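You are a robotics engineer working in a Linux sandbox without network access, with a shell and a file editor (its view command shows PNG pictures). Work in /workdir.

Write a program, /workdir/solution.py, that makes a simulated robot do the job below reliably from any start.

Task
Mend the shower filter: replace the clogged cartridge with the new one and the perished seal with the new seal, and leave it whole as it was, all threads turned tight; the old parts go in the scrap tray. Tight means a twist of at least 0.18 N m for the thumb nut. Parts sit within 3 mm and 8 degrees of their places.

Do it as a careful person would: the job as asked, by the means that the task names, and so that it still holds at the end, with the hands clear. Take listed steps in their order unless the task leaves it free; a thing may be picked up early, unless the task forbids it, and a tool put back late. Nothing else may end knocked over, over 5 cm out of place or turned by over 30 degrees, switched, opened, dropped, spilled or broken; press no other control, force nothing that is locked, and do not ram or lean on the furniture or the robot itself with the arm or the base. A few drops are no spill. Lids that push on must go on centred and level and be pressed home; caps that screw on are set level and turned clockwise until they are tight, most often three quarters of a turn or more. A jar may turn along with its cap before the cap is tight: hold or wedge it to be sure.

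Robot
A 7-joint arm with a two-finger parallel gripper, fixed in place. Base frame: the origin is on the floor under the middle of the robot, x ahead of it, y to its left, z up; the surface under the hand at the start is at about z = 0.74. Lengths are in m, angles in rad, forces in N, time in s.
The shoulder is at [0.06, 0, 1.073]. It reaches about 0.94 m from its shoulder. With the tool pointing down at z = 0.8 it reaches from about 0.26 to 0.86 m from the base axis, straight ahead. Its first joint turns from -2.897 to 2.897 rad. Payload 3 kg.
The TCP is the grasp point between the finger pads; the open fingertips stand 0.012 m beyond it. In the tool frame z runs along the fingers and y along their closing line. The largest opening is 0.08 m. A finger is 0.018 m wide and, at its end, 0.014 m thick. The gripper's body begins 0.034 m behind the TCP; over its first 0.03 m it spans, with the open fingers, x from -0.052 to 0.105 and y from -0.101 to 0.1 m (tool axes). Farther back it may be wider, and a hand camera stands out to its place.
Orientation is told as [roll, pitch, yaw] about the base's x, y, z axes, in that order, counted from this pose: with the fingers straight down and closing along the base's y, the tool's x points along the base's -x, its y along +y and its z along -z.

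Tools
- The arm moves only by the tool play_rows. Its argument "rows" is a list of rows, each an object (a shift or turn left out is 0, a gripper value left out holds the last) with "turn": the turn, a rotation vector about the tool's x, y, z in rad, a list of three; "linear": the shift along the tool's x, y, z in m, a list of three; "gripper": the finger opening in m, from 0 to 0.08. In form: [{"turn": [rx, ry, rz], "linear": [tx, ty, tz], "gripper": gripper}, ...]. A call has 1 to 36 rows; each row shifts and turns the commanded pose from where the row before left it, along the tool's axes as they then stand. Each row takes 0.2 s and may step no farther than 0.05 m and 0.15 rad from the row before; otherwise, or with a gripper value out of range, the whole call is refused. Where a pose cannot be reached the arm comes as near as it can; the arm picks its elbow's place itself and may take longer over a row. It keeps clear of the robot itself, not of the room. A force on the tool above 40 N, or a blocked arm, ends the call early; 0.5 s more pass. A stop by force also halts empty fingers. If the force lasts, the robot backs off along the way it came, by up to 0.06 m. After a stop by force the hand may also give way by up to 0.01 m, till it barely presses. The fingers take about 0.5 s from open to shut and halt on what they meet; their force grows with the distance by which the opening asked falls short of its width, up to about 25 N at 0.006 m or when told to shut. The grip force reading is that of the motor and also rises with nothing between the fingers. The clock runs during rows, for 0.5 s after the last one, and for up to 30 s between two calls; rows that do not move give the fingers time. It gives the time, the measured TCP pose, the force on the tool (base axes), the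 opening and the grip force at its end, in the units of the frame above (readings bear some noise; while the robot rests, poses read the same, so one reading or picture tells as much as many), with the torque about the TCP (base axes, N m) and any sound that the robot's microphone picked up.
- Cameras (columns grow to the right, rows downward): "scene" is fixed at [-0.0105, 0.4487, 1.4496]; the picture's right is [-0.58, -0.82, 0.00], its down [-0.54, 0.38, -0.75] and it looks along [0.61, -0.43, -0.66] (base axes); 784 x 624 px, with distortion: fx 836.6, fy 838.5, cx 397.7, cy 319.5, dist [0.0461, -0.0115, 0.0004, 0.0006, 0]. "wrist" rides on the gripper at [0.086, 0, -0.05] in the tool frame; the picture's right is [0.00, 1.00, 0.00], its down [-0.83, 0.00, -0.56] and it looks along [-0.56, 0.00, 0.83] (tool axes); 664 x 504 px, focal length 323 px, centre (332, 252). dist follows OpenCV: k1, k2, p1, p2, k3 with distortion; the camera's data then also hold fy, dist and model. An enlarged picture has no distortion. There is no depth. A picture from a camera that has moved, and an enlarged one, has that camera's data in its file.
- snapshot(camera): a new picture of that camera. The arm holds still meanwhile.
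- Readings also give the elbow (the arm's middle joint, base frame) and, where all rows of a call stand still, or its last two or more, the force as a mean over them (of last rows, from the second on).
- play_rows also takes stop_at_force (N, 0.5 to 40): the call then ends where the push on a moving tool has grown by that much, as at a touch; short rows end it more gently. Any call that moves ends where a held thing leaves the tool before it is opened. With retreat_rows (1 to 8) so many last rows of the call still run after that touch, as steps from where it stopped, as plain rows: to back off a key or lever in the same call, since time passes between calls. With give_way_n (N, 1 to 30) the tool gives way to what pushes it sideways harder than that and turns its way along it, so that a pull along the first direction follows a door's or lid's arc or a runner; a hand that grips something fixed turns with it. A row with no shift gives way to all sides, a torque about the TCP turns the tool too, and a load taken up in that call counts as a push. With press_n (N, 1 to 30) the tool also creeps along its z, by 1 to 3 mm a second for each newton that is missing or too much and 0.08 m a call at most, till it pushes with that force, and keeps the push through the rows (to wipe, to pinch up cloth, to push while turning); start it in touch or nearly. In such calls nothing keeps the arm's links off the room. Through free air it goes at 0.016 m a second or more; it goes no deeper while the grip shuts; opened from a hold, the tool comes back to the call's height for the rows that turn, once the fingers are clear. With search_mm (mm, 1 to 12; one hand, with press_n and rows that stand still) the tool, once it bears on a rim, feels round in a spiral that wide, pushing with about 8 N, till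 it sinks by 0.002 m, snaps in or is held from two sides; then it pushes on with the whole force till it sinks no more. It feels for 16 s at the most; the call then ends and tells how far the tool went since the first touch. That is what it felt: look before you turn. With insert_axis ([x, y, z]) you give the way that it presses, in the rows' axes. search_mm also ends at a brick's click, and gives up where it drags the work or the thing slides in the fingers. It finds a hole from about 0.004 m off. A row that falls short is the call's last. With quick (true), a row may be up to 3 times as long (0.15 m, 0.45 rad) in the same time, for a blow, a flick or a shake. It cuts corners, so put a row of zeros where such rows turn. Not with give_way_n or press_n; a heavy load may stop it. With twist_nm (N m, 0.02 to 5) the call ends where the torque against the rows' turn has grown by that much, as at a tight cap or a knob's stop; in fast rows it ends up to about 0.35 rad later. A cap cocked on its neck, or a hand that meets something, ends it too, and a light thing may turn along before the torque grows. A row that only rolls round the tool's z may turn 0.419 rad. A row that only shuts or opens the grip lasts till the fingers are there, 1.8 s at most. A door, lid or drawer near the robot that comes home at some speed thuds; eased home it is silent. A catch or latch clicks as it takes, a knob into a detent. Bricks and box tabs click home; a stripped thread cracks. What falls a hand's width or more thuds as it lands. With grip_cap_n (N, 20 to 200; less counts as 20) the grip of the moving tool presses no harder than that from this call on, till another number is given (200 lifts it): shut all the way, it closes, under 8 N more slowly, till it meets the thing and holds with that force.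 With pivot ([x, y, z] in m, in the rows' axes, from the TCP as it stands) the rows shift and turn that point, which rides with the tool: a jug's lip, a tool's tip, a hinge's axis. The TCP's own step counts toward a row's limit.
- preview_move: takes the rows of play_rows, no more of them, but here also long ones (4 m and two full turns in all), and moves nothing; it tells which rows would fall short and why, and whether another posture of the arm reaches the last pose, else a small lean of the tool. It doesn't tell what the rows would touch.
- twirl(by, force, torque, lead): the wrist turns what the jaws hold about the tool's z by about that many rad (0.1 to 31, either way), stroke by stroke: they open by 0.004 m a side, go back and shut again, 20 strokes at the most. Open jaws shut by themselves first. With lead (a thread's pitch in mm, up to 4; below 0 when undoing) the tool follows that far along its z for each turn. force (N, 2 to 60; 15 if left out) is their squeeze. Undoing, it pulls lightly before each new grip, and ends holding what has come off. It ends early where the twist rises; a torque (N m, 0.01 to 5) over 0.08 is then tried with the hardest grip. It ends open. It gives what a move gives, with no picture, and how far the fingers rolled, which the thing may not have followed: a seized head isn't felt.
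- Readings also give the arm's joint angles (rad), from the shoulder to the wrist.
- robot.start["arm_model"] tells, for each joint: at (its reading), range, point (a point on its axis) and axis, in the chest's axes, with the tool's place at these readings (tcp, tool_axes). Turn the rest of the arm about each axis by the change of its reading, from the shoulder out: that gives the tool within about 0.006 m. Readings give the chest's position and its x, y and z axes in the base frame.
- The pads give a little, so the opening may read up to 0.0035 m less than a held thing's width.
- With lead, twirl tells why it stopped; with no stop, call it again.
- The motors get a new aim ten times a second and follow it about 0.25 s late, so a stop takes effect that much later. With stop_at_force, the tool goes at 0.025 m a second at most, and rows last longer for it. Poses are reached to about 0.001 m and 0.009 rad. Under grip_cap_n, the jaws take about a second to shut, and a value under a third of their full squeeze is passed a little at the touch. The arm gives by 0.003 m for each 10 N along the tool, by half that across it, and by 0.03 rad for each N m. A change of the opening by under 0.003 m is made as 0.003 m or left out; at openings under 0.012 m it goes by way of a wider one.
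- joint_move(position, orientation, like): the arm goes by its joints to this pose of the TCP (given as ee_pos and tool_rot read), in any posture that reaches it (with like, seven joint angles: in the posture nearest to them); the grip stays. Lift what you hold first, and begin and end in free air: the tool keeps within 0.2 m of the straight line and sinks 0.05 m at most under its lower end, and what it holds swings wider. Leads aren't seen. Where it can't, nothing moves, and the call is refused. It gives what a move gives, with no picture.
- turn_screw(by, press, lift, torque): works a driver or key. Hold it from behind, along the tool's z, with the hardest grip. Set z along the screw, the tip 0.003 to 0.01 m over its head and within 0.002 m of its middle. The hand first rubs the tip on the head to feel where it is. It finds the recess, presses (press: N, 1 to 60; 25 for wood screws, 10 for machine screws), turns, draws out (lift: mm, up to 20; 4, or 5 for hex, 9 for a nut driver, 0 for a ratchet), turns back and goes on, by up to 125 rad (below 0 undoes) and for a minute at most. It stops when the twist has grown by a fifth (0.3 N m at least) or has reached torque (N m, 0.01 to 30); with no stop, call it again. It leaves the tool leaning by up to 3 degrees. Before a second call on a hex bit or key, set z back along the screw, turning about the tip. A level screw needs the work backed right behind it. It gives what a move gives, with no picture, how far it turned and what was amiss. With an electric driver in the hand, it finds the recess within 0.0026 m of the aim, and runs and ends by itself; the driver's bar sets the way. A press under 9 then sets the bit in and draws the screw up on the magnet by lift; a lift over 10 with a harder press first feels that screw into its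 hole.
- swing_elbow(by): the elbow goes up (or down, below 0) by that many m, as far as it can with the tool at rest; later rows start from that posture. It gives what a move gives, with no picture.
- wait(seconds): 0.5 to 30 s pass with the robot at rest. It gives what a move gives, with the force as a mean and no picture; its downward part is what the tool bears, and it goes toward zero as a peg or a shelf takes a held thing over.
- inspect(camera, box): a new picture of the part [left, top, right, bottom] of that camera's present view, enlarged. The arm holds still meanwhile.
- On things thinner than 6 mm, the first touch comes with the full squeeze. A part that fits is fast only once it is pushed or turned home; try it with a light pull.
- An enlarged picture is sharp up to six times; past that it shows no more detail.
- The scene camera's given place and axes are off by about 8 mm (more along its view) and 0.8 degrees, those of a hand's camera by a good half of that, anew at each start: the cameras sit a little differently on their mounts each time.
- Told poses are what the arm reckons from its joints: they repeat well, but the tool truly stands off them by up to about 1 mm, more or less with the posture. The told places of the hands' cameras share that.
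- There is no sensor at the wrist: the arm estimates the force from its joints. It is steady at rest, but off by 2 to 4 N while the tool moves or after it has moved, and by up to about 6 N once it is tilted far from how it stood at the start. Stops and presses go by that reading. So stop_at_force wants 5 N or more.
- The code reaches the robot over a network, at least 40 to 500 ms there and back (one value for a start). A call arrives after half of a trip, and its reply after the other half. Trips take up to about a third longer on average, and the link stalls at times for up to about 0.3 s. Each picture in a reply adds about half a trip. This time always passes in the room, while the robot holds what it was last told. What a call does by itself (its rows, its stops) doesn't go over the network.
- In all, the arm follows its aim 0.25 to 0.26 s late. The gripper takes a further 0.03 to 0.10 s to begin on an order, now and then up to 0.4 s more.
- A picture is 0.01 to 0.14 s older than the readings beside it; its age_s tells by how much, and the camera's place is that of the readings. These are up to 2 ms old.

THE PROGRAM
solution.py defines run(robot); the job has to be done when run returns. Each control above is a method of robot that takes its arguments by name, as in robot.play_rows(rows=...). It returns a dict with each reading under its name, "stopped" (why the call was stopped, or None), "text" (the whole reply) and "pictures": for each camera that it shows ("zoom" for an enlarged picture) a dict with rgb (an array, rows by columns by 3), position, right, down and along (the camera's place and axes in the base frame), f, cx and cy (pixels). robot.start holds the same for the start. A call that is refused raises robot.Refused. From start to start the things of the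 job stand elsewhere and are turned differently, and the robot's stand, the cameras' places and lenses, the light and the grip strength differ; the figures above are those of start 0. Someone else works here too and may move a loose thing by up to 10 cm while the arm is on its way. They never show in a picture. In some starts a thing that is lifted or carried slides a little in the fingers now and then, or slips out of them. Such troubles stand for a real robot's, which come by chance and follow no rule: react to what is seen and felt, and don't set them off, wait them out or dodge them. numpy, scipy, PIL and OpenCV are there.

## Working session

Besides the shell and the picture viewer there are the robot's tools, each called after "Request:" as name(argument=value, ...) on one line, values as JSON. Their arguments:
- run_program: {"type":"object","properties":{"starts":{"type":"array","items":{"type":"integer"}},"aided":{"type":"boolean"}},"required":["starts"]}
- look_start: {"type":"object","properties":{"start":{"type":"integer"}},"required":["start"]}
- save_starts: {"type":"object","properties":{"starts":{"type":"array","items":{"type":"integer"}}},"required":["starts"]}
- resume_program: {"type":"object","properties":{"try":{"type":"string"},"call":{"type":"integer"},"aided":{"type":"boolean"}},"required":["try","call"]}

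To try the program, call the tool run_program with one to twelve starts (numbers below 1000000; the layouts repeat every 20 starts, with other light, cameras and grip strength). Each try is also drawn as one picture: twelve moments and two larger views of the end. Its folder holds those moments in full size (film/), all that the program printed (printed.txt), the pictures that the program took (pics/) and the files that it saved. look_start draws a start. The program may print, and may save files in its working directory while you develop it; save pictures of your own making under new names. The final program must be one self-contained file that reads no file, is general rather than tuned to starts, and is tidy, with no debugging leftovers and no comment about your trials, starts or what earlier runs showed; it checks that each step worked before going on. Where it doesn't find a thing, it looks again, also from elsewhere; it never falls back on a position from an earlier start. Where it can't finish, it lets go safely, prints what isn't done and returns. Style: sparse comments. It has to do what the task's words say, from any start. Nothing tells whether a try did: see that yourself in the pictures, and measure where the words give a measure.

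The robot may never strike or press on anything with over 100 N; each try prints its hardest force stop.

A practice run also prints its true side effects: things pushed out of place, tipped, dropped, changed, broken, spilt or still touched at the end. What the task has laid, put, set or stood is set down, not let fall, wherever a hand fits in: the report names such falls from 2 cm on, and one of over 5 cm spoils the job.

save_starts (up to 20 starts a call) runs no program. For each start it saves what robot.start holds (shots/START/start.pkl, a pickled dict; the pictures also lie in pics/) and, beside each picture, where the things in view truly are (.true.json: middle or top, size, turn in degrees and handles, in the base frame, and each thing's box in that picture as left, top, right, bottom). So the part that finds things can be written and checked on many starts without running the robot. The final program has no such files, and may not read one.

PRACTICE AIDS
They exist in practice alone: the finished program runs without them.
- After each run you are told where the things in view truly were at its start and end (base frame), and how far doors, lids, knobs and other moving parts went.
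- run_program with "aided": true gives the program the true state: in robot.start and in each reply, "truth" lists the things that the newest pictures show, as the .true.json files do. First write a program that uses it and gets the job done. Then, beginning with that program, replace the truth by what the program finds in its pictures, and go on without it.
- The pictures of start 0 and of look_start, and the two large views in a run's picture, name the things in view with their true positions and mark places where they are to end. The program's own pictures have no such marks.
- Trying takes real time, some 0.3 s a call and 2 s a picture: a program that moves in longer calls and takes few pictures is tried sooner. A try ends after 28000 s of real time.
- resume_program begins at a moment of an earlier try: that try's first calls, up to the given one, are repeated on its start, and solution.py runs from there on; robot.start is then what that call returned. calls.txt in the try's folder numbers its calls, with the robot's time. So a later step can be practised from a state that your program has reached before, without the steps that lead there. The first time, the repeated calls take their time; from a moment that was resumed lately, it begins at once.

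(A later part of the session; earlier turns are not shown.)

View /workdir/runs/051_start51/film.png

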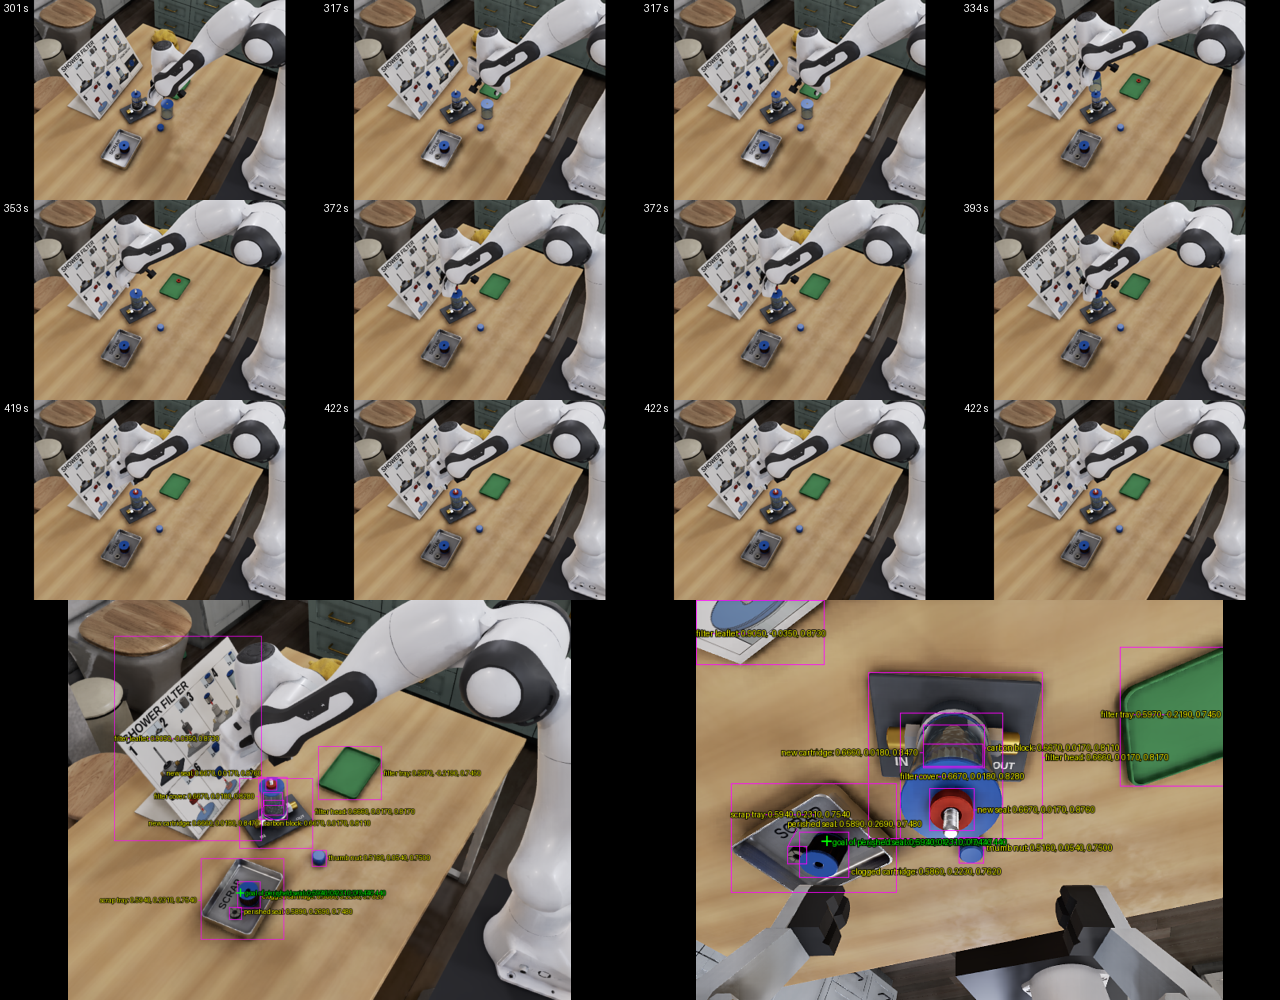

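View /workdir/runs/053_start58/film.png

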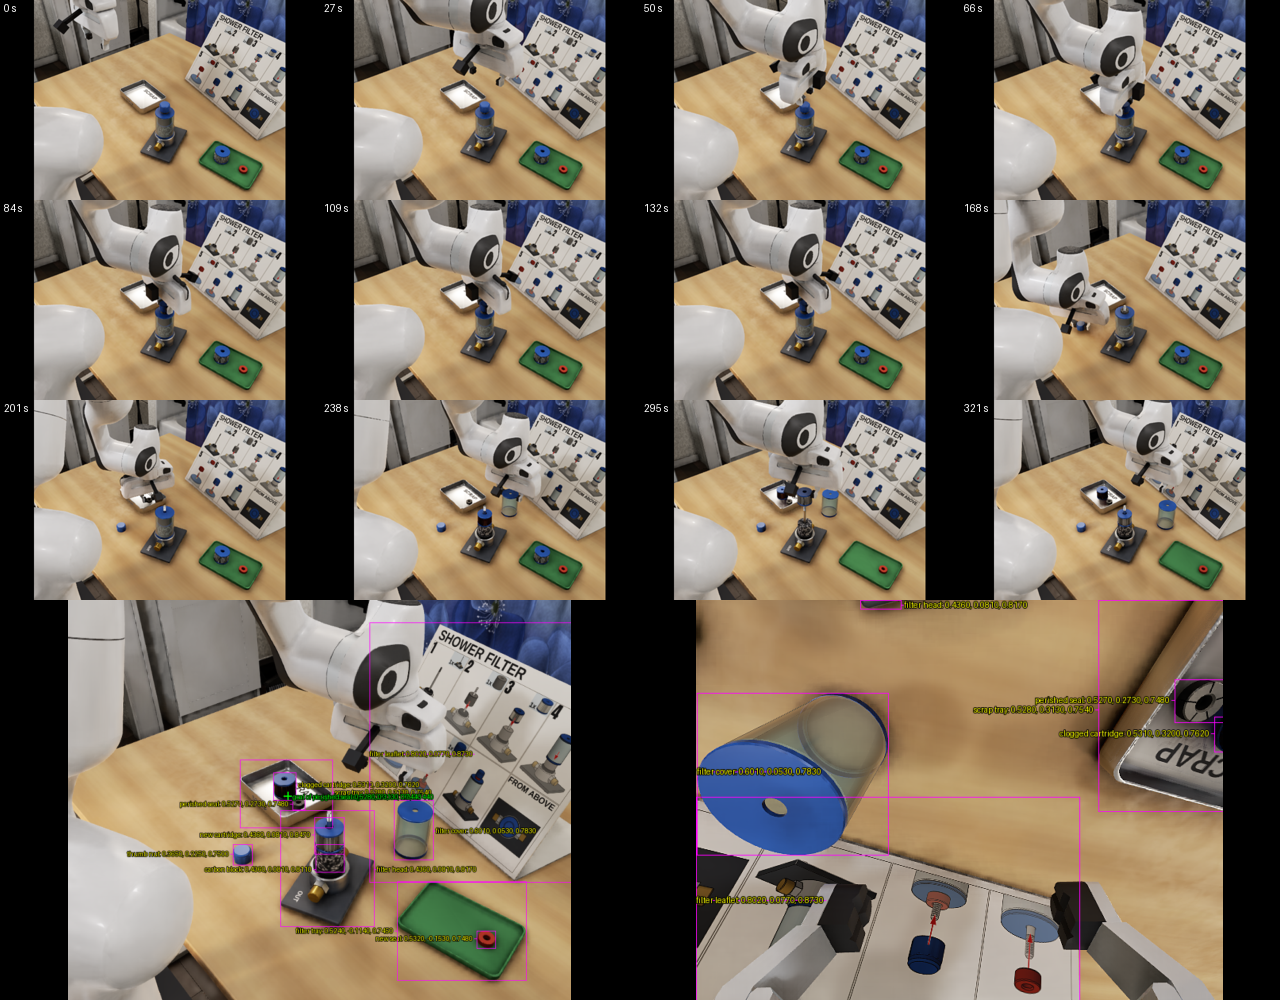

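```bash
cd /workdir && cmp solution.py runs/048_start61/solution.py && echo "identical to the version run" && python3 -c "import solution; print('imports', callable(solution.run))"; grep -n -i -E "truth|open\(|pickle|np\.load|imwrite|\.save\(|_EXPERIMENT|debug|todo|start [0-9]" solution.py; grep -n "print(" solution.py; grep -c "^def run" solution.py; rm -rf __pycache__
```

```text
identical to the version run
imports True
1434:            print(f'Not done: the {part.name} may not be in the scrap tray ({trouble}).')
1613:            print(f'The thumb nut took a twist of about {np.mean(twists[-3:]):.2f} N m.')
1665:        print(f'Stopped: {trouble}. Not done: {", ".join(name for name, _ in steps)}.')
1669:        print(f'The hand is not clear: {trouble}.')
1
```

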